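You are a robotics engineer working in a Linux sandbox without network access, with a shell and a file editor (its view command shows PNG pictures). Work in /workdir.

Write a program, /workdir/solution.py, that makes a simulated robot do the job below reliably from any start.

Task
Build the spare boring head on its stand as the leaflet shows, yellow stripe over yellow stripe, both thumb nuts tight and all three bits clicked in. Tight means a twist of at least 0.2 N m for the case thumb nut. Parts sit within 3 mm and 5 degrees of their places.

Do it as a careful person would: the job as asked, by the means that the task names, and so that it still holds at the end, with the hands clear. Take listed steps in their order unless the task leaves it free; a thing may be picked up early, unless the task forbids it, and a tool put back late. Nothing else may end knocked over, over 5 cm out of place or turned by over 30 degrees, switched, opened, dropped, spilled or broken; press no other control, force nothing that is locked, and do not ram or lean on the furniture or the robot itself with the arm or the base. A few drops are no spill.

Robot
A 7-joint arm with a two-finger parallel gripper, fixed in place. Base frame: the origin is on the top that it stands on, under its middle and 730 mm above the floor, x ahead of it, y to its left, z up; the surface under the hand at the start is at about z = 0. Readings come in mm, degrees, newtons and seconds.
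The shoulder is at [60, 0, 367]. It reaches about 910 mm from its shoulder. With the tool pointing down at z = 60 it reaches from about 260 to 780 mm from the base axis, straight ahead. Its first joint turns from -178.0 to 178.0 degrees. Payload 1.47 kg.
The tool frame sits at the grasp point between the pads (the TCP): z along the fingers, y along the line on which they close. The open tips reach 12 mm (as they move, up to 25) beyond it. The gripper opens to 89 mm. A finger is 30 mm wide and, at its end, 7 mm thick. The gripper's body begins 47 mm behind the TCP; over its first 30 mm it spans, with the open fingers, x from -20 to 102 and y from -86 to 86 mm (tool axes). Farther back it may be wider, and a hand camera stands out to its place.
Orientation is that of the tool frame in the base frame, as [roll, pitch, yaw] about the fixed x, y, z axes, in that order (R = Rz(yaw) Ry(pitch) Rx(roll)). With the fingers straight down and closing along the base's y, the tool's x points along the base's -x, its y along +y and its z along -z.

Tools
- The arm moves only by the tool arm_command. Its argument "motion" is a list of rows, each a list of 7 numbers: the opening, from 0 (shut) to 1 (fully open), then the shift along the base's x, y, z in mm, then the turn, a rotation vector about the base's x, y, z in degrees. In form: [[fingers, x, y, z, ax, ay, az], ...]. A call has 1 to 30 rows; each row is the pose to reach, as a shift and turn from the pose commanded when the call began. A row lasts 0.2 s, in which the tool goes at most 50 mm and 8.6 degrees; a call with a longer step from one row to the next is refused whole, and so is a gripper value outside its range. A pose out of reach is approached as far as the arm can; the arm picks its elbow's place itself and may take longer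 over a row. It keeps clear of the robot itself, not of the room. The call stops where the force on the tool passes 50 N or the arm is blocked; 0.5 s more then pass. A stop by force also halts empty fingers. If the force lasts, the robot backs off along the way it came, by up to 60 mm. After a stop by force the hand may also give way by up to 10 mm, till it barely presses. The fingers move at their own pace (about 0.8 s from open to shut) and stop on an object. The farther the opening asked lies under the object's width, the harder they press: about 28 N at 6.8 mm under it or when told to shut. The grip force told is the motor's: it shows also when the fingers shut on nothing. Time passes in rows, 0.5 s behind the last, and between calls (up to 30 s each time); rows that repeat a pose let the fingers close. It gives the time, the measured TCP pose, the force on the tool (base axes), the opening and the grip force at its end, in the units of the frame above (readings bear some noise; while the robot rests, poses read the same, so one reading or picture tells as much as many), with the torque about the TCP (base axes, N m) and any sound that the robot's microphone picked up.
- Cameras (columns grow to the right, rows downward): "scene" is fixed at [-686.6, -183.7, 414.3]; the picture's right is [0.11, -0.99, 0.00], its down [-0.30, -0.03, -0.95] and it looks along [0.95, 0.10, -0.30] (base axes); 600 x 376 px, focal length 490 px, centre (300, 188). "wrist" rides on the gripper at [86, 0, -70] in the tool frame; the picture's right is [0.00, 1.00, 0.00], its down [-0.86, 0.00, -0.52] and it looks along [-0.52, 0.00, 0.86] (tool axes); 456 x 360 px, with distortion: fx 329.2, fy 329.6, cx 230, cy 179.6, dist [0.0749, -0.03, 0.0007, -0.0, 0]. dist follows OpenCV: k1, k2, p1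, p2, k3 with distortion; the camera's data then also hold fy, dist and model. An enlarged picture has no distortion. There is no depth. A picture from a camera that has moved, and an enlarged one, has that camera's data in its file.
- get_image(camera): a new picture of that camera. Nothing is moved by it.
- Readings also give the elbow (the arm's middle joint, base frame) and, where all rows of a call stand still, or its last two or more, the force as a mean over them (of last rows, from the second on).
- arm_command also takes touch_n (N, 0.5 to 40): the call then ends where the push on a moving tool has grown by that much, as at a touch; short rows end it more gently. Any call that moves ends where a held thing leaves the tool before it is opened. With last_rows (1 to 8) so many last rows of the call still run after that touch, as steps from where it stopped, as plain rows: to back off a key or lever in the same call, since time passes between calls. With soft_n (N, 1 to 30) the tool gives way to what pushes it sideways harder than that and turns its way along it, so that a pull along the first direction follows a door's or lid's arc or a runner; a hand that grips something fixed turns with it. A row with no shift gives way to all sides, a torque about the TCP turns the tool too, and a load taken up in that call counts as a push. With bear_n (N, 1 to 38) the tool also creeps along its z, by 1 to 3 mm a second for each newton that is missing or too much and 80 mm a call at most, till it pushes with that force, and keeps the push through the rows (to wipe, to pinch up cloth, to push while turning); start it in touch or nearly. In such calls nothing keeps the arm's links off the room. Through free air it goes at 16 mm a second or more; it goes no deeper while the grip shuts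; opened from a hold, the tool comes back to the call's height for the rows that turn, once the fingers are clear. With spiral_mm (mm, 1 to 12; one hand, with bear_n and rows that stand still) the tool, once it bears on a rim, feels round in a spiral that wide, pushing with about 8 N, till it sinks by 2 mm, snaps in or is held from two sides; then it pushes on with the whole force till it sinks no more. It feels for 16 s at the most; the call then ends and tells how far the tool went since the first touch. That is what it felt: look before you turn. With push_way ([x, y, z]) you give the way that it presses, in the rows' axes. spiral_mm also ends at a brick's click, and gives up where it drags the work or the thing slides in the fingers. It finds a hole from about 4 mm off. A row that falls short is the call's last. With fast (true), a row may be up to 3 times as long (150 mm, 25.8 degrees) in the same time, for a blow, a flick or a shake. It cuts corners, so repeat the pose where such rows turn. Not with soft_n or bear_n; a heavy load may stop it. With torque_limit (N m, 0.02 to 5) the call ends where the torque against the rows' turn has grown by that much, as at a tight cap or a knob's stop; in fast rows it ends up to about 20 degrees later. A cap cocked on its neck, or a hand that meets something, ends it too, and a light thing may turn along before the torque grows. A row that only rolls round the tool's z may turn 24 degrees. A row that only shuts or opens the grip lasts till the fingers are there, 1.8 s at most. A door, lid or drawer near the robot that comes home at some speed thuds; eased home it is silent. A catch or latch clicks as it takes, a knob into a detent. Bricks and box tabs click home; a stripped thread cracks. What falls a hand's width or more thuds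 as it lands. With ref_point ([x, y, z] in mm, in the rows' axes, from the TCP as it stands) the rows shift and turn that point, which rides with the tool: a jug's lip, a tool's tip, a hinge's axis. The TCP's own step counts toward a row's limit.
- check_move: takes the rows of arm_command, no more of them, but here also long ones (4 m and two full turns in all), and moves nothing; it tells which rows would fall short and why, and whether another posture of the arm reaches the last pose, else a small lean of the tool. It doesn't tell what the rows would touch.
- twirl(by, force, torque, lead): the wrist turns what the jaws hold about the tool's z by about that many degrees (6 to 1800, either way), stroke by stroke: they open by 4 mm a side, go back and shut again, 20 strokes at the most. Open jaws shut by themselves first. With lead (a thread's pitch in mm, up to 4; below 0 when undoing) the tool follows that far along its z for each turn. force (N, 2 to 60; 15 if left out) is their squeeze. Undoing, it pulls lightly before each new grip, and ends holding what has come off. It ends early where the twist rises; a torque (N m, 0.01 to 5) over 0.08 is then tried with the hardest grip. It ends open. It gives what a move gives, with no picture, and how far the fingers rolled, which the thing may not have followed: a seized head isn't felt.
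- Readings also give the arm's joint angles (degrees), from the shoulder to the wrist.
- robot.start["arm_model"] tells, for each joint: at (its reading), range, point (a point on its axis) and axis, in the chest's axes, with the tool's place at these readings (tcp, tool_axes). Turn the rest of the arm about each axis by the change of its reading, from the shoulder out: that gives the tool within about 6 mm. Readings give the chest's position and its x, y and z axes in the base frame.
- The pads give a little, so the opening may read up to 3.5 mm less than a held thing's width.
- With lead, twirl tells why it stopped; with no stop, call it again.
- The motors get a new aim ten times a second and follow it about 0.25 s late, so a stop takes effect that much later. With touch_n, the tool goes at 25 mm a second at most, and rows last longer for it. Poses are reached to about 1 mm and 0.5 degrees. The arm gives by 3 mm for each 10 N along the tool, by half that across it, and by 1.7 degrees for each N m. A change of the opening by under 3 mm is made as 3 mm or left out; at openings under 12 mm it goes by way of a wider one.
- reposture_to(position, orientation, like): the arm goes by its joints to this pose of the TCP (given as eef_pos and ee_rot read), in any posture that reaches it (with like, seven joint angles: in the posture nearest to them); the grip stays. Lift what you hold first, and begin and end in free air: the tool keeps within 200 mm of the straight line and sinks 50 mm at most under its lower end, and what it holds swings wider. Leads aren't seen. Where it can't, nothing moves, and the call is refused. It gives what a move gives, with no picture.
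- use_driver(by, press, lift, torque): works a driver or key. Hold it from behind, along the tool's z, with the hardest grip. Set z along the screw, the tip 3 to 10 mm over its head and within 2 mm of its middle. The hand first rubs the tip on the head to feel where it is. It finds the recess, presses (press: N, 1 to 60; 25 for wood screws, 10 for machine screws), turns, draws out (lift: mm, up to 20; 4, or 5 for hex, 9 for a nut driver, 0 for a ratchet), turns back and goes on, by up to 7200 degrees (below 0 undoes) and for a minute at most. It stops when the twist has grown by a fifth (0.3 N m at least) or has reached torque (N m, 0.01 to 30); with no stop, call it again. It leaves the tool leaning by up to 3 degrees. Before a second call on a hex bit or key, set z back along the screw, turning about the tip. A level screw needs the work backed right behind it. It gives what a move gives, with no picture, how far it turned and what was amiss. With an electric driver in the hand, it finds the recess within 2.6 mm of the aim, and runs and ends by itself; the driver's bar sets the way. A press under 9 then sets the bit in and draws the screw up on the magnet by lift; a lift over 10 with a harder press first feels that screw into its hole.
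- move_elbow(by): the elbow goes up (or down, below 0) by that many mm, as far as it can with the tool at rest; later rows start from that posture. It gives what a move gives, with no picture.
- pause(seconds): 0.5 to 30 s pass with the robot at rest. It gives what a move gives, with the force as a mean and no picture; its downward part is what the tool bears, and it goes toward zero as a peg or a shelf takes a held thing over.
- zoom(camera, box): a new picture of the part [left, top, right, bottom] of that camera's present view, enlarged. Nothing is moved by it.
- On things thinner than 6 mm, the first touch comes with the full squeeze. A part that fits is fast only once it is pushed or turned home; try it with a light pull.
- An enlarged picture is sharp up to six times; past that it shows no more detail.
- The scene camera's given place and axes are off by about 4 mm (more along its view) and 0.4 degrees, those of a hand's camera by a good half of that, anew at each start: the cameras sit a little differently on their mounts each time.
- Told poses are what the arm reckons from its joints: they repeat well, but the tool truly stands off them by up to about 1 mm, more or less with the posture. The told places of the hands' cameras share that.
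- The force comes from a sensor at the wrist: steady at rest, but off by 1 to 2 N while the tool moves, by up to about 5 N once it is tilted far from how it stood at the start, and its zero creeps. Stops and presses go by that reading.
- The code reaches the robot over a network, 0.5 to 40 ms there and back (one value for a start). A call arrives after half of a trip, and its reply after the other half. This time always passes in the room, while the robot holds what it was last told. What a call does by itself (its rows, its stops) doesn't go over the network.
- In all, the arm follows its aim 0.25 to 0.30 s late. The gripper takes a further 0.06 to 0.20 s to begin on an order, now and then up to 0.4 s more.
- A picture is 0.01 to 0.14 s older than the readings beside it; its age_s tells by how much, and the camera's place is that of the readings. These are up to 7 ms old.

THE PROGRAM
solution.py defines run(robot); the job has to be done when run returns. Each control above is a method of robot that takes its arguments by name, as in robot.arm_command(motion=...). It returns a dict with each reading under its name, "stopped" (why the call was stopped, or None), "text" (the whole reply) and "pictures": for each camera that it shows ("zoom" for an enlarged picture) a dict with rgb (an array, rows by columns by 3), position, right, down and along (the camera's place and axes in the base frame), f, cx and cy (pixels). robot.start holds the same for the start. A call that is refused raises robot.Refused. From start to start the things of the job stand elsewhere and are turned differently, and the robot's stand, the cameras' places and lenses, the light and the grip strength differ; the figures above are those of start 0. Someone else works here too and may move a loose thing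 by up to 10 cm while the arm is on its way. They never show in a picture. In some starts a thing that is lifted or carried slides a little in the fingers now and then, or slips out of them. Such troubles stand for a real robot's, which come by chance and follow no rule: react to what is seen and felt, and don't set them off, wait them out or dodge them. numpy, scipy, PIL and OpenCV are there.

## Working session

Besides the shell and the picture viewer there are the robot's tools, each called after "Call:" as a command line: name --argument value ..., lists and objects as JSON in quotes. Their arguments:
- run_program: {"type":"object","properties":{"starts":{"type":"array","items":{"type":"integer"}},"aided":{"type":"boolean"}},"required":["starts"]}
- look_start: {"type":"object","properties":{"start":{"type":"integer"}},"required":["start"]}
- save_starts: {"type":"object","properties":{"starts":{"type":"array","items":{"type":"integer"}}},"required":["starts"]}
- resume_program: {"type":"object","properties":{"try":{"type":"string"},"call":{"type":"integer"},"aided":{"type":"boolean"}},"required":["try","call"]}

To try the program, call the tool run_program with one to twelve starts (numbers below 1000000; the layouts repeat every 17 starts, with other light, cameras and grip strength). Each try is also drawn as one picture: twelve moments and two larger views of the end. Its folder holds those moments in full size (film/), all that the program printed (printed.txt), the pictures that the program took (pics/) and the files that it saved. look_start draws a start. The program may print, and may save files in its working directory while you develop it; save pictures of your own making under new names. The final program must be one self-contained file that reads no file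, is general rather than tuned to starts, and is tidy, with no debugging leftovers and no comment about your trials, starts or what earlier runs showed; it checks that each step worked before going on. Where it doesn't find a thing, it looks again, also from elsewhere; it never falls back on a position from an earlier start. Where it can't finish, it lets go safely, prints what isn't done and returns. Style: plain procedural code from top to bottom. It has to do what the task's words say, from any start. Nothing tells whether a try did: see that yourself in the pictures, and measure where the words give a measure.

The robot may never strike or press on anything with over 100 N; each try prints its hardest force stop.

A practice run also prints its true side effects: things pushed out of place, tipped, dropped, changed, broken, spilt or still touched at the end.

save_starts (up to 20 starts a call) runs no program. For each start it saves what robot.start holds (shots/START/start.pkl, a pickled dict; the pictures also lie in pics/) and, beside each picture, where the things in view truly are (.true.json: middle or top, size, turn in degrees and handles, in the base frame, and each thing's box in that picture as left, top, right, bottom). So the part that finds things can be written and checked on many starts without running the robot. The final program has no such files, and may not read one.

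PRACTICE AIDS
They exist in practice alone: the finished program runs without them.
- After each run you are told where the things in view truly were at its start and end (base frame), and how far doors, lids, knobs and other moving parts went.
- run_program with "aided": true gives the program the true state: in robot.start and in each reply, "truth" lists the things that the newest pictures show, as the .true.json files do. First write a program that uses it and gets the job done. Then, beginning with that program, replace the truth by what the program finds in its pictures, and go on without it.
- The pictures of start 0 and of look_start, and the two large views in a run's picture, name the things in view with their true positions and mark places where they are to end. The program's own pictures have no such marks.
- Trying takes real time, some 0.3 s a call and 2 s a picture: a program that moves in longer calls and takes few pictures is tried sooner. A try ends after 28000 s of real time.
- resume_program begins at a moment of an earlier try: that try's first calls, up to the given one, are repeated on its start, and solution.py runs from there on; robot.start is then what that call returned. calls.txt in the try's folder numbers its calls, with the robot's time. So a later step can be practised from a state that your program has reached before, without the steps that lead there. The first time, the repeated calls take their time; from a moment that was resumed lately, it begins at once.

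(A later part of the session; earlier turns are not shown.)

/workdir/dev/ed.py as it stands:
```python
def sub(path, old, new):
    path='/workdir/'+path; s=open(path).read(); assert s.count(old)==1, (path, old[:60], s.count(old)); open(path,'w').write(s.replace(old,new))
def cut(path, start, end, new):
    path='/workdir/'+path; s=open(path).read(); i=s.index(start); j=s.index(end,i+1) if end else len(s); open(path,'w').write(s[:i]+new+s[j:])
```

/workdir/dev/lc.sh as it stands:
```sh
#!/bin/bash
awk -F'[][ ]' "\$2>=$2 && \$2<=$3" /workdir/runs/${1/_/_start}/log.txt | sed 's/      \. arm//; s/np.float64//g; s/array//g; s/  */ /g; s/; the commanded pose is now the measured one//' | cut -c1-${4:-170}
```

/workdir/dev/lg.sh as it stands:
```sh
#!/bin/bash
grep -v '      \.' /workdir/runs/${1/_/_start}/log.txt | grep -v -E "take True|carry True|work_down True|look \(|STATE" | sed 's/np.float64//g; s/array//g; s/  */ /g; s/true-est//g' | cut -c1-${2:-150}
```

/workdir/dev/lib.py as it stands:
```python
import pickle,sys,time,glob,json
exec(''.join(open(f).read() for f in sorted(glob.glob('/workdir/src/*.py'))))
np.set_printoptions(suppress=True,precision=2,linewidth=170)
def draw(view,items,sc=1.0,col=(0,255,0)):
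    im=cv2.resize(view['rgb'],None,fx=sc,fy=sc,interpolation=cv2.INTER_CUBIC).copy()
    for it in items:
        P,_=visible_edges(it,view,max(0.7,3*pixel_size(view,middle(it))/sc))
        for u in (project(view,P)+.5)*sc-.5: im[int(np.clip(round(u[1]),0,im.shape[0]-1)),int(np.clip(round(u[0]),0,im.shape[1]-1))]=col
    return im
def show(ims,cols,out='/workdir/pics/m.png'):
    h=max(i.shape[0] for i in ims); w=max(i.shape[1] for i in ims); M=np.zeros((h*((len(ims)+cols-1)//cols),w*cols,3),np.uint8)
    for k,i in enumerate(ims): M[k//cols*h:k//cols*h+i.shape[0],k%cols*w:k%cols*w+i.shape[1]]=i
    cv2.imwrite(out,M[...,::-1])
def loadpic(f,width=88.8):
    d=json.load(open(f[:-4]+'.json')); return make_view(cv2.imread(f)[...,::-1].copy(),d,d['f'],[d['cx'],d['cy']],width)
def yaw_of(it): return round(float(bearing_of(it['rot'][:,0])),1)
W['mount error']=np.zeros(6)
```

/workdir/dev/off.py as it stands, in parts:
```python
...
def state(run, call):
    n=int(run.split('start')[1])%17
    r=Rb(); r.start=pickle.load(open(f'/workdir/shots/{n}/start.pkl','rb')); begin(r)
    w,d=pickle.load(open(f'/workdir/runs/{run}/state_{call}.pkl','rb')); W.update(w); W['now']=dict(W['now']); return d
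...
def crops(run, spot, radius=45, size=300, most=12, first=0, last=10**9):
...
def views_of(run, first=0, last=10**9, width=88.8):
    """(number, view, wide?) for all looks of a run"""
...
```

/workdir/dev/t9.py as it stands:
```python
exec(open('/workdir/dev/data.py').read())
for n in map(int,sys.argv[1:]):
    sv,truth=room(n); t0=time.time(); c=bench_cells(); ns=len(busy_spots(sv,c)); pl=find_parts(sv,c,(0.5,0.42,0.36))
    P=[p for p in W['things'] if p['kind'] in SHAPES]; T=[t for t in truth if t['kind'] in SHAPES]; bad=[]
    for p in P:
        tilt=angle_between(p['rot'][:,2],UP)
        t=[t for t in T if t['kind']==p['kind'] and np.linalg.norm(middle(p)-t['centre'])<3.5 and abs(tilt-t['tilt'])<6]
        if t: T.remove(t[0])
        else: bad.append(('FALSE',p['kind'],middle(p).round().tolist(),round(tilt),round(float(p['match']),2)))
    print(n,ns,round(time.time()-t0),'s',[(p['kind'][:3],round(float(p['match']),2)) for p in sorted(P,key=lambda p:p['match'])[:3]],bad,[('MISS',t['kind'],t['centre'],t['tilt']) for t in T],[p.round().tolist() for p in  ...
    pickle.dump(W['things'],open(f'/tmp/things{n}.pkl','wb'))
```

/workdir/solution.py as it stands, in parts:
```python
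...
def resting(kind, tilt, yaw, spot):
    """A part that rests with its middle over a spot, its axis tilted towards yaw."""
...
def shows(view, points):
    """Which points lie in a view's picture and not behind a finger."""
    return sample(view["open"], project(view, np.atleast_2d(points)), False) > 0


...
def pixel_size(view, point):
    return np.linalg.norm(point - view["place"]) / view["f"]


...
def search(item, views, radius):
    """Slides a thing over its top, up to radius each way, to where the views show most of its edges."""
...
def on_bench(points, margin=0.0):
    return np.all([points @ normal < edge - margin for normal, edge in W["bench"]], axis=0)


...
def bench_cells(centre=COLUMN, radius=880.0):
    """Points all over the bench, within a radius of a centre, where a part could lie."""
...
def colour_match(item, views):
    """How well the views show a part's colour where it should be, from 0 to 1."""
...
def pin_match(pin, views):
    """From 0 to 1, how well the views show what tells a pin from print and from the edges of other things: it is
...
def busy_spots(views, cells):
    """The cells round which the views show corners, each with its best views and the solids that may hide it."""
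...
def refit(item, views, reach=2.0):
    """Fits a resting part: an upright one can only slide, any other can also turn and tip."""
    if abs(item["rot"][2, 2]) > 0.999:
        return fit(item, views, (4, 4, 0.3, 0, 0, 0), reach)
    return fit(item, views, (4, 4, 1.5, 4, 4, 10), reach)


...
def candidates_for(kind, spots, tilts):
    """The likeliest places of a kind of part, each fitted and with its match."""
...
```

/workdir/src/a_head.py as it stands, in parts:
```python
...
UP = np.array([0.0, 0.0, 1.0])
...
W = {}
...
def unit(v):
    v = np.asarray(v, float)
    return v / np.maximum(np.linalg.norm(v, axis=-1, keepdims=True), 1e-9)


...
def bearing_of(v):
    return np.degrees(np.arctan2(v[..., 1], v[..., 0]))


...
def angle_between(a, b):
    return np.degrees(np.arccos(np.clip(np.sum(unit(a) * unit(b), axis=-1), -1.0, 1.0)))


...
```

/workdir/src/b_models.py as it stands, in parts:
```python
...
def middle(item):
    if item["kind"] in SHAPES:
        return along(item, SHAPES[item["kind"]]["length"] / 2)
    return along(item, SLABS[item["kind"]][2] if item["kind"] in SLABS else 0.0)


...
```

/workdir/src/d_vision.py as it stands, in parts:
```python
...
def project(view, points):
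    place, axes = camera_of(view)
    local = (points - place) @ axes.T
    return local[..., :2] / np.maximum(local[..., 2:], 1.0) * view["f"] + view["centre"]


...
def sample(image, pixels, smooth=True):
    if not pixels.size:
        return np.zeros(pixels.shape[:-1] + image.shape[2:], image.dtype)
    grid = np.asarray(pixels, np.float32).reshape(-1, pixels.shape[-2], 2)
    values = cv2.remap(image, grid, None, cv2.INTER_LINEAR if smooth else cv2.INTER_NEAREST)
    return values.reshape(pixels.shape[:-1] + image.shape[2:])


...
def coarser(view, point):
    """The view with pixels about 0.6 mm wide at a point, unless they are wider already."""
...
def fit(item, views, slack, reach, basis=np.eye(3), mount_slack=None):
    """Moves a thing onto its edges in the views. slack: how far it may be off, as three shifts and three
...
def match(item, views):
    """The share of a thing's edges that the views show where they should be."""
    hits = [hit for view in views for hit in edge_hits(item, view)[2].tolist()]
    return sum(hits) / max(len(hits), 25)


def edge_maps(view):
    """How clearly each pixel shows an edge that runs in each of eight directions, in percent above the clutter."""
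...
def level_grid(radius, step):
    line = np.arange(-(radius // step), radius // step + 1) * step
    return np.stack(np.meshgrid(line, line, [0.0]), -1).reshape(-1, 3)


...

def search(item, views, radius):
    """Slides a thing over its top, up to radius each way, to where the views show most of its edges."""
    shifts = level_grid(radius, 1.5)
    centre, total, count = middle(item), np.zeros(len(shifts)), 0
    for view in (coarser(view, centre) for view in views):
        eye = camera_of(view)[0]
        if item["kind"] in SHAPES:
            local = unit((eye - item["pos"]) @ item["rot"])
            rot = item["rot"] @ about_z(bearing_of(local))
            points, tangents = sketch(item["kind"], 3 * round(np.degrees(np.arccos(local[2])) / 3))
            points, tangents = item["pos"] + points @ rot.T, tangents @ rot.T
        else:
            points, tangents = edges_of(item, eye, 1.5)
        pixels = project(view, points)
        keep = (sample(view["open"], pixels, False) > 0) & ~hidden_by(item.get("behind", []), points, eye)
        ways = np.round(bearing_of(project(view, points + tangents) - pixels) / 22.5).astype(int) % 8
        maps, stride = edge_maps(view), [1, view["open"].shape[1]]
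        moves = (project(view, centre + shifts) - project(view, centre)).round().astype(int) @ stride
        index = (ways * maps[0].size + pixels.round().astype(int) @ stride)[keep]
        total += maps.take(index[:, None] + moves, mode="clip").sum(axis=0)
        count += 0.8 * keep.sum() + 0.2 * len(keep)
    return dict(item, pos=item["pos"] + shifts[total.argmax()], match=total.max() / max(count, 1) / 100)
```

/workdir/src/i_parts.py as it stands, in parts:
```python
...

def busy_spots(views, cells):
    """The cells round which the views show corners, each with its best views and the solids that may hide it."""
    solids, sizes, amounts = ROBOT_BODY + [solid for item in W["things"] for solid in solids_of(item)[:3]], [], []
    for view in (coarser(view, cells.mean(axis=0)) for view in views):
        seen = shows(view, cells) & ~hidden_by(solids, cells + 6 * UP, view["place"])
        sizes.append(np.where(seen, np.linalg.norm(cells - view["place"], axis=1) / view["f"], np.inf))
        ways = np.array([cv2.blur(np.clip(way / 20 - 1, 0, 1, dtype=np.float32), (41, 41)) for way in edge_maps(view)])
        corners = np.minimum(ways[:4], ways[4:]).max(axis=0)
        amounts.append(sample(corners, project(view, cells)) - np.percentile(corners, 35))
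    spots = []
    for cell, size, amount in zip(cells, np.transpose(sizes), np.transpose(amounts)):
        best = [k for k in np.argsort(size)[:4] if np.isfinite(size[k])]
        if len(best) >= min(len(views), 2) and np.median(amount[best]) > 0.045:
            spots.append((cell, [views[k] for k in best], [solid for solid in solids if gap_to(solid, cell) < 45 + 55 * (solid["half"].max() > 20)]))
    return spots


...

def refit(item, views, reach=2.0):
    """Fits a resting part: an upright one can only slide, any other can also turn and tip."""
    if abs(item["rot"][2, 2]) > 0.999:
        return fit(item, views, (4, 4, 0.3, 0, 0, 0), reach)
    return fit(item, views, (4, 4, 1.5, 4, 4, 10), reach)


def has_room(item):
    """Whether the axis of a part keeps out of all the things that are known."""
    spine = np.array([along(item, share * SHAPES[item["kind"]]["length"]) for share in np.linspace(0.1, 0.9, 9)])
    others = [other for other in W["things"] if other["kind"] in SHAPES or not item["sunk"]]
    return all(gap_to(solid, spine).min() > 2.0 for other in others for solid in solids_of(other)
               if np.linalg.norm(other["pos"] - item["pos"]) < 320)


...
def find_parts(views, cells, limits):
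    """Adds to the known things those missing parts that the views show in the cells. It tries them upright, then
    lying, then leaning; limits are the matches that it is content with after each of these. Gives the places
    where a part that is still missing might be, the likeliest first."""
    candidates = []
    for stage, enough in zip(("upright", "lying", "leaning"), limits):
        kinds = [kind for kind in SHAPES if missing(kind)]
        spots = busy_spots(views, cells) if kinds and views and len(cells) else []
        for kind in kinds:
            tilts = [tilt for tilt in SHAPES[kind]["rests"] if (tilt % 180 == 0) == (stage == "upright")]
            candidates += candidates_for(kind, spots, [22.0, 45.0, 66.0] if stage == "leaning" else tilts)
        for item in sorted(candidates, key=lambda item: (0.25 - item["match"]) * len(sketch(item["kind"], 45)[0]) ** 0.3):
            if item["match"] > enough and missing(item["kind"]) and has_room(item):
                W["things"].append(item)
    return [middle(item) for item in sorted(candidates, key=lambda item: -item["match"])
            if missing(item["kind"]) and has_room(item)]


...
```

```bash
cd /workdir; grep -v '      \.' runs/043_start12/log.txt | grep -v -E "inspect|STATE|carry True|take True" | sed 's/np.float64//g; s/array//g; s/  */ /g; s/true-est//g' | cut -c1-150 | head -60
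```

```text
[85 41s] calibrate True
[86 43s] travel FAILED [-268.4 88. 325. ]
[234 278s] BENCH [-0.5 0.5 0.2 -0.1 0.2 0.1] stand [258.1 398.5 0. ] 89.72 0.77 None 15 [('bea', (0.59)), ('bea', (0.58)), ('cup', (0.57)), ('bus', (0
[234 278s] plan ('nut', ([210.8, 537.2, 9. ]), 0, ([ 0., 12., 0., 6.]), False, (2.7))
[237 312s] look (0.8, ([-0.6, 1.5, 0. ]), ' [-0.2 1.3 -0. ] tilt 0 vs 0.0')
[246 326s] hold True 0.77 1 fit-nom [-0.1 -0.1 -0.8] 0.3 NOM  [ 1.1 -0.1 0.4] tilt 0 vs 0.3 NOW  [ 1.1 -0.1 0.4] tilt 0 vs 0.3
[252 334s] plan ('pin', ([229.1, 509.3, 4.2]), 90, ([270., 14., -8., 3.]), False, (25.2))
[256 367s] look (0.8, ([0.1, 0.6, 0.5]), ' [-0.2 1.1 -0.7] tilt 90 vs 90.6')
[266 380s] look_for True
[266 380s] take False
[266 380s] plan ('pin', ([261.4, 484.2, 67.7]), 45, ([ 10. , 14. , -11. , -0.2]), True, (12.1))
[269 393s] look None
[305 436s] look_for True
[305 436s] take False
[305 436s] plan ('pin', ([247.8, 484.6, 64.9]), 63, ([ 50. , 14. , -12. , -2.5]), True, (18.1))
[308 449s] look None
[480 718s] look_for True
[480 718s] take False
[480 718s] plan ('pin', ([215.8, 509.7, 9.8]), 64, ([-85., 14., 18., 2.]), False, (22.3))
[483 735s] look (0.81, ([ 0.3, -0.2, 0.2]), ' [-0. 1.5 -1. ] tilt 65 vs 63.3')
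[491 749s] travel FAILED [515.6 -0. 56.8]
[491 749s] carry False
[491 749s] put_aside [534.2 -0.1 12. ]
[789 1183s] look_for False
[789 1183s] plan ('pin', ([233. , 509.2, 5. ]), 92, ([270., 14., -8., 3.]), False, (25.8))
[793 1214s] look (0.8, ([ 0.3, 0.2, -0.3]), ' [ 0.7 1.6 -0.8] tilt 90 vs 91.7')
[950 1410s] look_for True
[950 1410s] take False
[950 1410s] plan ('pin', ([233.1, 509.3, 4.7]), 90, ([270., 14., -8., 3.]), False, (28.4))
[954 1444s] look (0.81, ([0.2, 0.4, 0. ]), ' [ 0.6 1.3 -0.7] tilt 90 vs 89.7')
[994 1487s] look_for True
[994 1487s] take False
[994 1487s] plan None
[1245 1858s] look_for False
[1245 1858s] FAILED pin
[1246 1860s] END
```

```bash
cd /workdir && dev/lg.sh 043_6 130 | grep -v -E "inspect|hold True|height -?[01]\.|FILLED" | tail -50; grep -n -i "force" runs/043_start6/log.txt | head -5 | cut -c1-250
```

```text
[567 718s] plan ('bearing', ([ 196.1, -111.6, 6. ]), 0, ([ 0. , 8. , -11. , 4.5]), True, (8.9))
[569 719s] REFUSED reposture_to it found no way there; nothing moved
[570 719s] REFUSED reposture_to it found no way there; nothing moved
[572 720s] REFUSED reposture_to it found no way there; nothing moved
[572 720s] travel FAILED [ 206.3 -115.8 98.5]
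[572 720s] take False
[572 720s] plan ('bearing', ([ 196.1, -111.6, 6. ]), 0, ([ 0. , 8. , -11. , 4.5]), True, (9.2))
[574 722s] REFUSED reposture_to it found no way there; nothing moved
[575 722s] REFUSED reposture_to it found no way there; nothing moved
[577 723s] REFUSED reposture_to it found no way there; nothing moved
[577 723s] travel FAILED [ 202.8 -120.4 98.5]
[577 723s] take False
[577 723s] plan ('bearing', ([ 196.1, -111.6, 6. ]), 0, ([-10. , 6. , 1. , 2.8]), False, (8.6))
[595 750s] plan ('bearing', ([312.4, 360.4, 6. ]), 0, ([0. , 8. , 0. , 4.5]), True, (5.0))
[623 791s] wobbled to 98.3
[628 796s] height 24.1 0.95 SEAT  [ 12.2 -20.5 -1. ] tilt 0 vs 0.0
[656 832s] press None
[664 844s] wobbled to [366.8, -90.0, 112.4]
[678 861s] press None
[684 866s] plan ('case', ([403.3, 132.1, 40. ]), 0, ([ 0., 32., 0., 12.]), True, (3.2))
[706 897s] plan ('nut', ([ 468.8, -313.4, 8.9]), 0, ([ 0., 12., 0., 6.]), True, (3.2))
[801 1043s] screw_down True
[802 1043s] plan ('nut', ([ 719.6, -284.1, 8.9]), 0, ([ 0., 12., 4., 6.]), False, (3.8))
[820 1069s] plan ('nut', ([485. , 113.9, 9. ]), 0, ([ 0., 12., 0., 6.]), True, (3.2))
[909 1207s] screw_down True
[910 1207s] plan ('drill', ([196.6, 12. , 34. ]), 0, ([-20. , 22. , 4. , -3.2]), True, (11.9))
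[928 1240s] click_in True
[929 1240s] plan ('drill', ([235. , -26.2, 34.1]), 0, ([-15. , 22. , 2. , -2.5]), True, (11.1))
[953 1287s] click_in True
[959 1292s] plan ('cup bit', ([280. , 43.5, 11.8]), 76, ([40. , 49.5, 0. , 6.5]), True, (12.6))
[1038 1399s] click_in True
[1039 1399s] height 3.1 0.46 SEAT  [-0.6 -0.3 0. ] tilt 0 vs 0.0
[1039 1399s] plan ('cup bit', ([ 381.6, -113.7, 123.1]), 0, ([ 0. , 49.5, 0. , 6. ]), True, (3.1))
[1042 1405s] look None
[1091 1472s] REFUSED reposture_to it found no way there; nothing moved
[1092 1472s] REFUSED reposture_to it found no way there; nothing moved
[1093 1472s] REFUSED reposture_to it found no way there; nothing moved
[1098 1474s] travel FAILED [ 148. -328.4 325. ]
[1159 1515s] travel FAILED [-268.4 88. 325. ]
[1176 1567s] travel FAILED [ 148. -328.4 325. ]
[1237 1611s] travel FAILED [-268.4 88. 325. ]
[1247 1648s] look_for False
[1247 1648s] take False
[1260 1666s] travel FAILED [ 148. -328.4 325. ]
[1321 1706s] travel FAILED [-268.4 88. 325. ]
[1322 1728s] travel FAILED [-268.4 88. 325. ]
[1382 1764s] travel FAILED [ 148. -328.4 325. ]
[1400 1808s] look_for False
[1400 1808s] FAILED cup bit
[1401 1813s] END
651:[664 840s]      . arm {'bear_n': 24.0} [366.8, -90.0, 112.4] F [-0.2  0.5  2.1] Mz 0.03 w 14.7 stopped in row 17: the force on the tool passed its limit at 50 N (the readings are from after the stop); the commanded pose is now the measured one
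```

```bash
cd /workdir && dev/lc.sh 043_12 256 262 150; dev/lc.sh 043_12 484 495 170; dev/lc.sh 043_12 794 800 150; cat > dev/t15.py <<'E'
exec(open('/workdir/dev/off.py').read())
state('043_start12',234)
print([(t['kind'],middle(t).round(),round(float(t['match']),2)) for t in W['things'] if t['kind']=='pin'])
ims=crops('043_start12',[222,509,5],45,400,6,0,262)
show(ims,3)
E
python3 dev/t15.py
```

```text
[256 367s] look (0.8, ([0.1, 0.6, 0.5]), 'true-est [-0.2 1.1 -0.7] tilt 90 vs 90.6')
[257 367s] [229.7, 518.2, 96.3] F [0.2 0. 0.5] Mz 0.01 w 37.4
[258 368s] {'touch_n': 6.0} [229.7, 519.5, 32.3] F [-1.6 0.1 4. ] Mz 0.0 w 38.1
[259 372s] {'touch_n': 3.0} [229.4, 520.1, 30.5] F [-2.2 -0.2 6.2] Mz 0.01 w 38.5
[260 373s] [229.4, 520.1, 30.4] F [-2.1 -0.1 5.8] Mz 0.01 w 38.5
[261 374s] [230.0, 518.2, 71.8] F [0.2 0. 0.1] Mz 0.01 w 37.4
[262 376s] [229.8, 518.1, 71.7] F [ 0.2 -0.1 0.2] Mz 0.0 w 88.9
[484 735s] [211.7, 526.3, 102.5] F [ 0.5 0.3 -0.6] Mz -0.02 w 17.5
[485 736s] {'touch_n': 6.0} [217.4, 502.7, 40.6] F [0.1 0.3 0.4] Mz -0.04 w 17.5
[486 740s] {'touch_n': 3.0} [218.0, 501.5, 38.5] F [ 0.4 -0.3 0.5] Mz -0.04 w 17.5
[487 741s] [217.8, 501.9, 37.6] F [0.2 0.5 0.6] Mz -0.05 w 8.0
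[488 742s] [216.9, 501.3, 60.0] F [ 0.2 -0.3 -0.3] Mz -0.04 w 8.0
[489 744s] [217.2, 501.3, 87.6] F [ 0.4 0.1 -0.3] Mz -0.05 w 8.0
[489 745s] take True
[490 745s] . rep [216.6, 501.0, 246.0] F [ 0.2 0. -0.2] Mz -0.04 w 8.0 q [ 75 31 3 87 -11 82 -21] dq 1
[491 746s] . rep [514.8, -0.2, 244.3] F [-0.2 -0.3 0.9] Mz -0.01 w 0.0 q [ 4 0 -4 133 0 42 0] dq 4 heard: thud stopped: the held thing left the tool
[491 749s] travel FAILED [515.6 -0. 56.8]
[491 749s] carry False
[491 749s] put_aside [534.2 -0.1 12. ]
[492 749s] [514.8, 0.1, 244.3] F [-0.4 -0.3 0.9] Mz 0.0 w 88.5
[493 751s] . rep [557.9, -24.1, 138.5] F [-0.7 -0.5 1.5] Mz -0.01 w 88.5 q [ -3 22 0 122 0 36 43] dq 0
[495 753s] . rep [505.3, -16.5, 138.3] F [ 0.3 -0.6 1.1] Mz 0.0 w 88.5 q [ 1 15 -3 134 1 32 147] dq 3
[794 1214s] [232.9, 517.5, 96.5] F [-0.6 -0.3 0.7] Mz -0.01 w 38.5
[795 1216s] {'touch_n': 6.0} [234.0, 518.1, 33.4] F [-0.5 0. 0.8] Mz -0.03 w 38.5 touch
[796 1219s] [234.3, 518.0, 33.4] F [-0.2 0.3 0.6] Mz -0.02 w 38.5
[797 1220s] [232.6, 518.1, 78.2] F [ 0.3 0.5 -0.3] Mz -0.02 w 38.5
[798 1221s] [232.6, 518.1, 78.0] F [ 0.2 0.3 -0.2] Mz -0.02 w 88.5
[799 1223s] . rep [241.4, 541.0, 131.0] F [ 0.2 0.3 -0.4] Mz -0.01 w 88.5 q [ 72 34 0 104 0 42 -4] dq 1
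[('pin', array([229., 509.,   4.]), 0.61)]
```

View /workdir/pics/m.png

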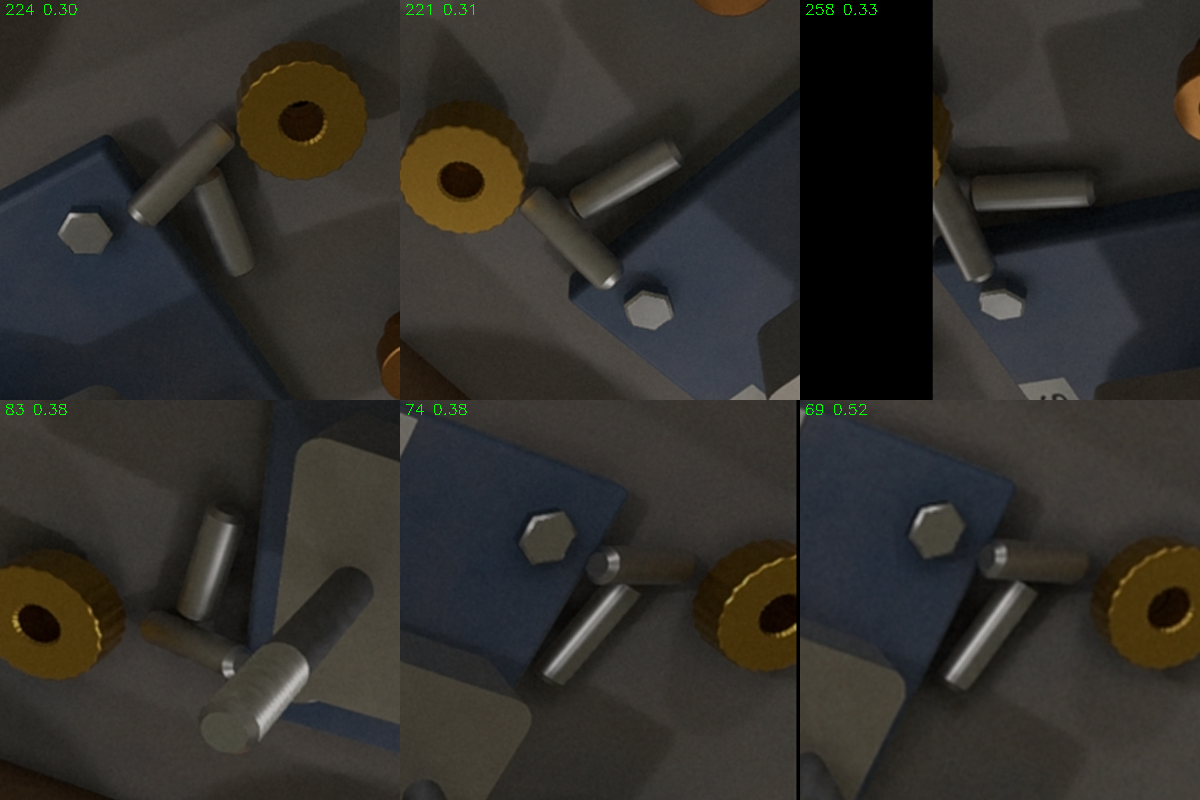

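```bash
cd /workdir && cat > /tmp/probe.py <<'E'
import numpy as np
def run(robot):
    seen={}
    for p,r in (([450,-100,420],[180,0,180]),([450,-100,420],[180,0,0]),([450,100,420],[180,0,90]),([300,-200,420],[180,0,-90])):
        try: robot.reposture_to(position=p,orientation=r)
        except robot.Refused: continue
        for c in ('wrist','scene'):
            for t in robot.get_image(camera=c).get('truth',[]):
                if 'pin' in t['name']: print(c,t['centre'],t.get('tilt'))
E
cp solution.py /tmp/sol_keep.py; cp /tmp/probe.py solution.py; grep -n -E "^ *49[0-3]" runs/043_start12/calls.txt | cut -c1-150
```

```text
490:490 746.5 s reposture_to
491:491 749.1 s reposture_to
492:492 751.1 s arm_command
493:493 752.7 s reposture_to
```

Call:
resume_program --try "043_start12" --call 492 --aided true

```text
start 12: the program ran to its end; ended at 763 s after 12 calls; force stops 0; side effects: none; picture: runs/044_start12/film.png
truly, at the start (base frame, mm): bronze bush middle [285.0, 733.0, 9.0], turned -112.0 degrees; side spindle middle [377.0, 487.0, 30.0], turned -59.0 degrees; needle bearing middle [172.0, 199.0, 6.0], turned -24.0 degrees; drive spindle middle [373.0, 695.0, 34.0], turned 84.0 degrees; needle bearing middle [193.0, 140.0, 6.0], turned 67.0 degrees; bronze bush middle [163.0, 722.0, 9.0], turned 175.0 degrees; side spindle middle [105.0, 710.0, 30.0], turned 87.0 degrees; needle bearing middle [373.0, 229.0, 6.0], turned 131.0 degrees; case thumb nut middle [409.0, 434.0, 9.0], turned -148.0 degrees; case thumb nut middle [210.0, 540.0, 9.0], turned -172.0 degrees; dowel drill middle [292.0, 241.0, 34.0], turned 176.0 degrees; hinge cup bit middle [402.0, 285.0, 12.0], turned -78.0 degrees; dowel drill middle [288.0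, 187.0, 34.0], turned 176.0 degrees; bit holder middle [288.0, 187.0, 11.0], turned -94.0 degrees; leaflet middle [565.0, 338.0, 133.0], turned -85.0 degrees
truly, at the end (base frame, mm): bronze bush middle [285.0, 733.0, 9.0], turned -112.0 degrees; side spindle middle [377.0, 487.0, 30.0], turned -59.0 degrees; needle bearing middle [172.0, 199.0, 6.0], turned -24.0 degrees; drive spindle middle [373.0, 695.0, 34.0], turned 84.0 degrees; needle bearing middle [193.0, 140.0, 6.0], turned 67.0 degrees; bronze bush middle [163.0, 722.0, 9.0], turned 175.0 degrees; side spindle middle [105.0, 710.0, 30.0], turned 87.0 degrees; needle bearing middle [373.0, 229.0, 6.0], turned 131.0 degrees; dowel pin middle [481.0, -53.0, 4.0], turned 113.0 degrees; gear case middle [60.0, 265.0, 20.0], turned -93.0 degrees; case thumb nut middle [409.0, 434.0, 9.0], turned -148.0 degrees; case thumb nut middle [396.0, 0.0, 9.0], turned 98.0 degrees; dowel drill middle [292.0, 241.0, 34.0], turned 176.0 degrees; hinge cup bit middle [402.0, 285.0, 12.0], turned -78.0 degrees; dowel drill middle [288.0, 187.0, 34.0], turned 176.0 degrees; yellow hose plug middle [309.0, -225.0, 6.0], turned -90.0 degrees
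wrist [377.0, 487.0, 30.0] 0
wrist [373.0, 695.0, 34.0] 0
wrist [105.0, 710.0, 30.0] 0
wrist [481.0, -53.0, 4.0] 90
scene [377.0, 487.0, 30.0] 0
scene [373.0, 695.0, 34.0] 0
scene [105.0, 710.0, 30.0] 0
scene [481.0, -53.0, 4.0] 90
wrist [377.0, 487.0, 30.0] 0
wrist [373.0, 695.0, 34.0] 0
wrist [105.0, 710.0, 30.0] 0
wrist [481.0, -53.0, 4.0] 90
scene [377.0, 487.0, 30.0] 0
scene [373.0, 695.0, 34.0] 0
scene [105.0, 710.0, 30.0] 0
scene [481.0, -53.0, 4.0] 90
wrist [377.0, 487.0, 30.0] 0
wrist [373.0, 695.0, 34.0] 0
wrist [105.0, 710.0, 30.0] 0
wrist [481.0, -53.0, 4.0] 90
scene [377.0, 487.0, 30.0] 0
scene [373.0, 695.0, 34.0] 0
scene [105.0, 710.0, 30.0] 0
scene [481.0, -53.0, 4.0] 90
wrist [377.0, 487.0, 30.0] 0
wrist [373.0, 695.0, 34.0] 0
wrist [105.0, 710.0, 30.0] 0
wrist [481.0, -53.0, 4.0] 90
scene [377.0, 487.0, 30.0] 0
scene [373.0, 695.0, 34.0] 0
scene [105.0, 710.0, 30.0] 0
scene [481.0, -53.0, 4.0] 90
```

```bash
cd /workdir && cp /tmp/sol_keep.py solution.py; cat > dev/t15.py <<'E'
exec(open('/workdir/dev/off.py').read())
state('043_start12',234); W['tried in vain']=[]
print(W['bench'], on_bench(np.array([[481,-53,4.]]),5))
V=views_of('043_start12',490,620); print([(k,w) for k,v,w in V])
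ims=crops('043_start12',[481,-53,4],45,300,8,490,800)
show(ims,4)
for t in W['things']:
    if t['kind']=='nut' and t['pos'][0]<300: t['pos']=np.array([396,0,0.])
wide=[v for k,v,w in V if w and k<545]
cells=bench_cells(np.array([534,0,12.]),150.); sp=busy_spots(wide,cells); print(len(wide),len(cells),[s[0][:2].round().tolist() for s in sp])
c=candidates_for('pin',sp,[90.0])
print([(middle(i).round().tolist(),round(float(i['match']),2)) for i in sorted(c,key=lambda i:-i['match'])[:5]])
for v in wide:
    if shows(v,np.array([481,-53,4.]))[0]:
        f=max((refit(search(resting('pin',90,y,[481,-53,0]),[v],4.5),[v]) for y in range(0,180,10)),key=lambda f:f['match']); print('  ',round(pixel_size(v,middle(f)),2),round(f['match'],2),round(search(f,[v],1.5)['match'],2),round(colour_match(f,[v]),2),round(pin_match(f,[v]),2),middle(f))
E
python3 dev/t15.py
```

```text
[(array([-0., -1., -0.]), np.float64(116.27416723117875)), (array([0., 1., 0.]), np.float64(895.7258327688212)), (array([ 1., -0., -0.]), np.float64(698.1438262184138)), (array([-1.,  0.,  0.]), np.float64(121.85617378158616))] [ True]
[(491, False), (493, False), (496, False), (498, False), (501, False), (503, False), (506, False), (508, False), (511, False), (514, False), (517, False), (519, False), (523, False), (534, False), (536, False), (539, True), (544, True), (549, True), (555, False), (557, False), (561, False), (563, False), (566, True), (571, True), (576, True), (581, True), (586, True), (591, True), (596, True), (601, True), (607, True), (612, True), (617, True)]
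2 138 [[490.0, -44.0], [402.0, -22.0], [402.0, 0.0], [424.0, 0.0], [402.0, 22.0], [424.0, 22.0], [490.0, 110.0], [512.0, 110.0], [490.0, 132.0]]
[([480.0, -56.0, 4.0], 0.4), ([481.0, -55.0, 4.0], 0.39), ([482.0, -48.0, 4.0], 0.34), ([482.0, -48.0, 4.0], 0.26), ([403.0, 13.0, 4.0], 0.21)]
   0.64 0.51 0.38 1.0 0.85 [480.97 -55.5    3.99]
   0.68 0.54 0.33 1.0 1.0 [481.56 -53.9    4.02]
```

View /workdir/pics/m.png

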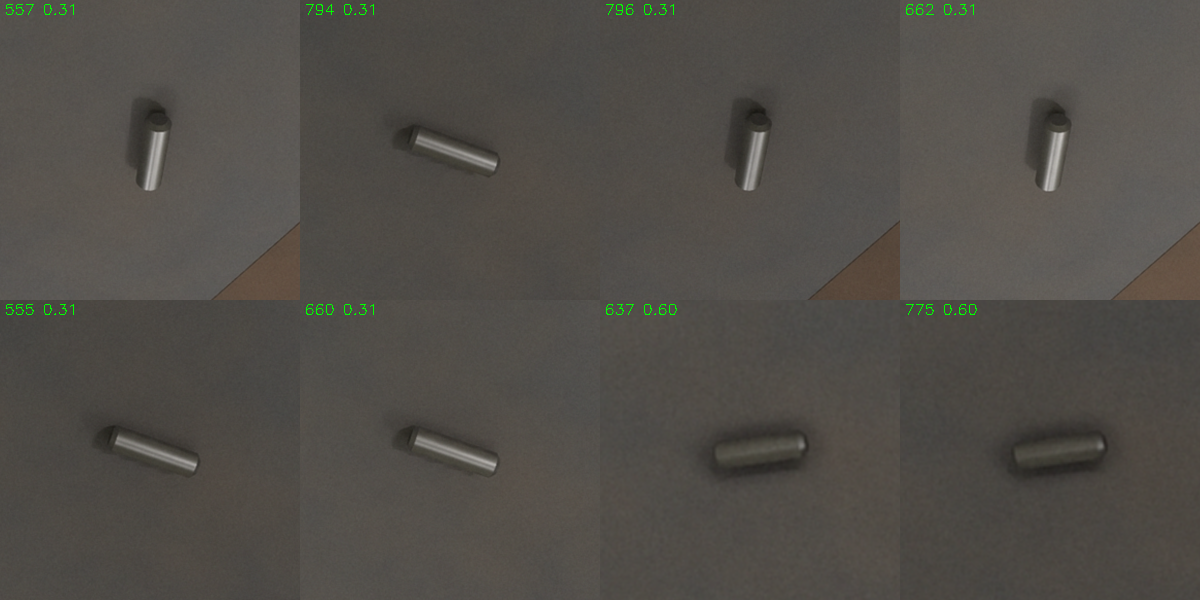

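```bash
cd /workdir && cat > dev/t15.py <<'E'
exec(open('/workdir/dev/off.py').read())
state('043_start12',234); W['tried in vain']=[]
views=[v for k,v,w in views_of('043_start12',555,557)]
cells=bench_cells(np.array([480,-56,4.]),33.); sp=busy_spots(views,cells); print(len(cells),[s[0][:2].round().tolist() for s in sp])
for v in views:
    v=coarser(v,cells.mean(0)); ways = np.array([cv2.blur(np.clip(way / 20 - 1, 0, 1, dtype=np.float32), (41, 41)) for way in edge_maps(v)])
    corners = np.minimum(ways[:4], ways[4:]).max(axis=0); print(v['rgb'].shape, sample(corners, project(v, cells)), np.percentile(corners,35))
sp=[(c,views,[]) for c in cells]
c=candidates_for('pin',sp,[90.0])
c=sorted(c,key=lambda i:-i['match'])
for f in c[:5]: print(middle(f),round(f['match'],2),round(match(f,views),2),round(search(f,views,1.5)['match'],2),round(colour_match(f,views),2),round(pin_match(f,views),2))
show([draw(v,c[:1],2)[200:600,250:650] for v in views],2)
E
python3 dev/t15.py
```

```text
9 [[502.0, -56.0], [502.0, -34.0]]
(179, 227, 3) [0.   0.02 0.   0.02 0.03 0.06 0.   0.   0.01] 8.9232606e-05
(181, 229, 3) [0.   0.   0.   0.01 0.04 0.03 0.   0.01 0.11] 2.97442e-05
[483.03 -50.29   4.03] 0.31 0.47 0.34 1.0 0.72
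[482.14 -48.68   3.38] 0.19 0.37 0.32 1.0 0.53
[481.72 -53.66   4.  ] 0.18 0.35 0.33 1.0 0.52
[481.83 -48.23   4.  ] 0.12 0.35 0.31 1.0 0.38
[468.4  -56.56   4.06] 0.05 0.31 0.14 1.0 0.3
```

```bash
cd /workdir && cat > dev/t15.py <<'E'
exec(open('/workdir/dev/off.py').read())
state('043_start12',234); W['tried in vain']=[]
views=[v for k,v,w in views_of('043_start12',555,557)]; ims=[]
for v in views:
    F=sorted((refit(resting('pin',90,y,[481+dx,-53+dy,0]),[v]) for y in range(0,180,6) for dx,dy in ((0,0),(2,2),(-2,2),(2,-2),(-2,-2))),key=lambda f:-f['match']); f=F[0]
    print(round(f['match'],2),round(search(f,[v],1.5)['match'],2),round(pin_match(f,[v]),2),middle(f),bearing_of(f['rot'][:,2]),v['place'])
    u=(project(v,middle(f))*4).astype(int); im=draw(v,[f],4); ims.append(im[u[1]-250:u[1]+250,u[0]-250:u[0]+250])
show(ims,2)
E
python3 dev/t15.py
```

```text
0.69 0.39 1.0 [480.62 -52.76   4.31] 23.28603801817193 [ 564.6 -139.4  200.4]
0.72 0.45 1.0 [480.17 -53.26   4.34] 23.11785075010477 [625.1  27.7 162.9]
```

View /workdir/pics/m.png

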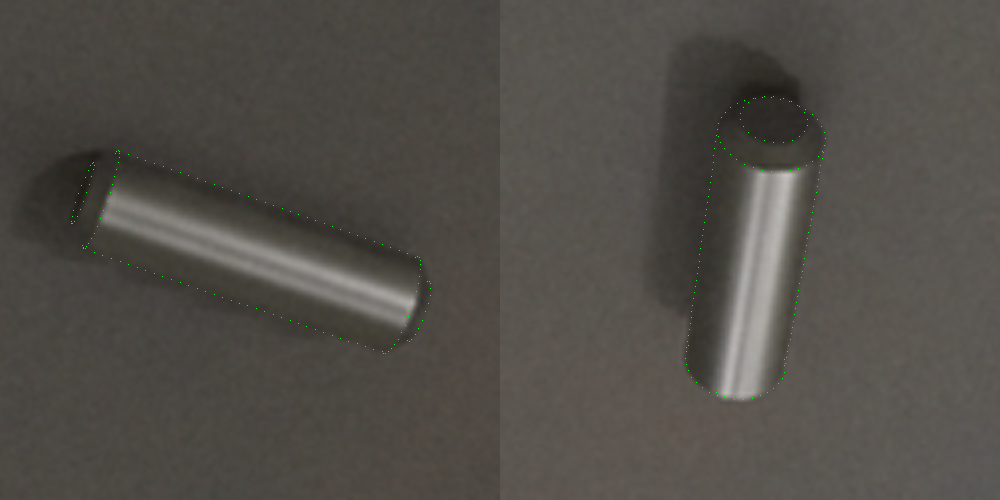

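```bash
cd /workdir && python3 - <<'E'
exec(open('dev/ed.py').read())
sub('src/i_parts.py','''def refit(item, views, reach=2.0):
    """Fits a resting part: an upright one can only slide, any other can also turn and tip."""
    if abs(item["rot"][2, 2]) > 0.999:
        return fit(item, views, (4, 4, 0.3, 0, 0, 0), reach)
    return fit(item, views, (4, 4, 1.5, 4, 4, 10), reach)
''','''def refit(item, views):
    """Fits a resting part: an upright one can only slide, any other can also turn and tip. A pin is then also tried
    to either side, since its gleam can pass for a flank."""
    if abs(item["rot"][2, 2]) > 0.999:
        return fit(item, views, (4, 4, 0.3, 0, 0, 0), 2.0)
    slack = (4, 4, 1.5, 4, 4, 10)
    fits = [fit(item, views, slack, 2.0)]
    if item["kind"] != "pin":
        return fits[0]
    axis = fits[0]["rot"][:, 2]
    nearby = [dict(fits[0], pos=fits[0]["pos"] + step * unit(np.cross(axis, UP)) - axis * length)
              for step in np.arange(-4.0, 4.1, 0.8) for length in (-1.5, 0.0, 1.5)]
    fits += [fit(guess, views, slack, 0.8) for guess in sorted(nearby, key=lambda guess: -match(guess, views))[:3]]
    return max(fits, key=lambda guess: guess["match"] * pin_match(guess, views))
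''')
sub('src/i_parts.py','''def busy_spots(views, cells):
    """The cells round which the views show corners,''','''def busy_spots(views, cells, least):
    """The cells round which the views show at least so many corners,''')
sub('src/i_parts.py','np.median(amount[best]) > 0.045','np.median(amount[best]) > least')
sub('src/i_parts.py','''        spots = busy_spots(views, cells) if kinds and views and len(cells) else []''','''        least = -1.0 if len(cells) < 12 else 0.025 if stage == "lying" else 0.045
        spots = busy_spots(views, cells, least) if kinds and views and len(cells) else []''')
E
sed -i 's/busy_spots(sv,c))/busy_spots(sv,c,.025))/' dev/t9.py
cat > dev/t15.py <<'E'
exec(open('/workdir/dev/off.py').read())
state('043_start12',234); W['tried in vain']=[]
def test(a,b,spot,stages=([90.],[22.,45.,66.])):
    views=[v for k,v,w in views_of('043_start12',a,b)]; t0=time.time()
    cells=bench_cells(np.array(spot),33.); sp=busy_spots(views,cells,-1)
    for tl in stages:
        c=sorted(candidates_for('pin',sp,tl),key=lambda i:-i['match'])
        for f in c[:3]: print('  ',middle(f),round(angle_between(f['rot'][:,2],UP)),round(f['match'],2),[round(match(f,[v]),2) for v in views],round(search(f,views,1.5)['match'],2),round(colour_match(f,views),2),round(pin_match(f,views),2),has_room(f))
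    print(len(views),time.time()-t0)
test(555,557,[480,-56,4.]); test(221,224,[229,509,4.])
print([(k,w) for k,v,w in views_of('043_start12',255,310)])
E
python3 dev/t15.py
```

```text
   [480.96 -51.91   3.77] 88 0.39 [0.4, 0.45] 0.34 1.0 0.96 True
   [483.   -50.29   4.03] 92 0.32 [0.49, 0.45] 0.34 1.0 0.74 True
   [481.26 -51.56   3.17] 90 0.23 [0.4, 0.37] 0.32 1.0 0.62 True
   [480.87 -52.11  10.45] 66 0.21 [0.35, 0.61] 0.27 1.0 0.65 True
   [482.24 -56.21  11.2 ] 45 0.2 [0.55, 0.23] 0.27 1.0 0.7 True
   [498.35 -43.4   10.16] 44 0.15 [0.21, 0.58] 0.27 1.0 0.55 True
2 3.2649452686309814
   [230.66 503.32  13.35] 90 0.33 [0.54, 0.44] 0.4 1.0 0.82 True
   [211.13 510.04  12.39] 92 0.33 [0.49, 0.45] 0.31 1.0 0.94 True
   [230.66 503.25  13.24] 89 0.33 [0.54, 0.45] 0.4 1.0 0.81 True
   [210.43 509.97  11.79] 45 0.45 [0.37, 0.71] 0.36 1.0 1.0 True
   [228.09 503.78  11.99] 19 0.33 [0.43, 0.48] 0.34 1.0 0.87 True
   [223.17 519.4   14.55] 22 0.32 [0.43, 0.56] 0.31 1.0 0.86 True
2 8.660752773284912
[(255, False), (258, False), (264, False), (273, False), (285, False), (293, False), (295, False), (299, False), (302, False), (304, False), (307, True)]
```

```bash
cd /workdir && python3 - <<'E'
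exec(open('dev/ed.py').read())
sub('src/d_vision.py','''def search(item, views, radius):
    """Slides a thing over its top, up to radius each way, to where the views show most of its edges."""
    shifts = level_grid(radius, 1.5)
''','''def search(item, views, radius):
    """Slides a thing over its top, up to radius each way, to where the views show most of its edges."""
    shifts = level_grid(radius, 1.5 if radius > 6 else 0.6)
''')
E
cat > dev/t15.py <<'E'
exec(open('/workdir/dev/off.py').read())
state('043_start12',234); W['tried in vain']=[]
views=[v for k,v,w in views_of('043_start12',555,557)]
for y in range(7,42,2):
    a=search(resting('pin',90,y,[480.4,-53,0]),views,4.8); b=search(resting('pin',90,y,[484,-50,0]),views,12.); print(y,round(a['match'],2),middle(a),round(b['match'],2),middle(b))
views=[v for k,v,w in views_of('043_start12',221,224)]
R=sorted(((search(resting('pin',t,y,[211,510,0]),views,4.8),t,y) for t in range(38,80,4) for y in range(-110,-60,4)),key=lambda r:-r[0]['match'])
for a,t,y in R[:5]: f=refit(a,views); print(t,y,round(a['match'],2),middle(a),round(f['match'],2),middle(f),round(pin_match(f,views),2))
E
python3 dev/t15.py
```

```text
7 0.33 [482.2 -48.8   4. ] 0.3 [482.5 -48.5   4. ]
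9 0.33 [482.2 -48.8   4. ] 0.31 [482.5 -48.5   4. ]
11 0.33 [482.2 -48.8   4. ] 0.3 [482.5 -48.5   4. ]
13 0.33 [483.4 -49.4   4. ] 0.32 [481. -50.   4.]
15 0.32 [482.8 -48.2   4. ] 0.32 [479.5 -51.5   4. ]
17 0.33 [481.  -51.8   4. ] 0.36 [479.5 -51.5   4. ]
19 0.33 [481.  -51.2   4. ] 0.38 [479.5 -51.5   4. ]
21 0.37 [479.8 -53.6   4. ] 0.38 [479.5 -51.5   4. ]
23 0.39 [479.8 -51.8   4. ] 0.39 [481.  -51.5   4. ]
25 0.39 [481.  -54.2   4. ] 0.38 [481.  -51.5   4. ]
27 0.37 [480.4 -54.2   4. ] 0.37 [481.  -51.5   4. ]
29 0.37 [479.2 -51.8   4. ] 0.37 [479.5 -51.5   4. ]
31 0.36 [481.  -54.2   4. ] 0.32 [482.5 -53.    4. ]
33 0.33 [482.8 -53.6   4. ] 0.31 [479.5 -51.5   4. ]
35 0.3 [479.8 -52.4   4. ] 0.3 [482.5 -54.5   4. ]
37 0.29 [482.8 -54.2   4. ] 0.26 [485.5 -51.5   4. ]
39 0.29 [484.  -55.4   4. ] 0.26 [482.5 -54.5   4. ]
41 0.29 [483.4 -55.4   4. ] 0.26 [482.5 -56.    4. ]
46 -86 0.41 [210.4  509.4   11.56] 0.57 [210.74 509.77  11.1 ] 1.0
46 -90 0.4 [210.4  510.    11.56] 0.57 [210.72 509.76  11.15] 1.0
62 -82 0.4 [211.6 508.2   9.4] 0.77 [211.46 509.22   9.56] 1.0
62 -86 0.39 [211.6 508.8   9.4] 0.76 [211.46 509.22   9.56] 1.0
46 -94 0.39 [210.4  510.    11.56] 0.57 [210.73 509.77  11.14] 1.0
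```

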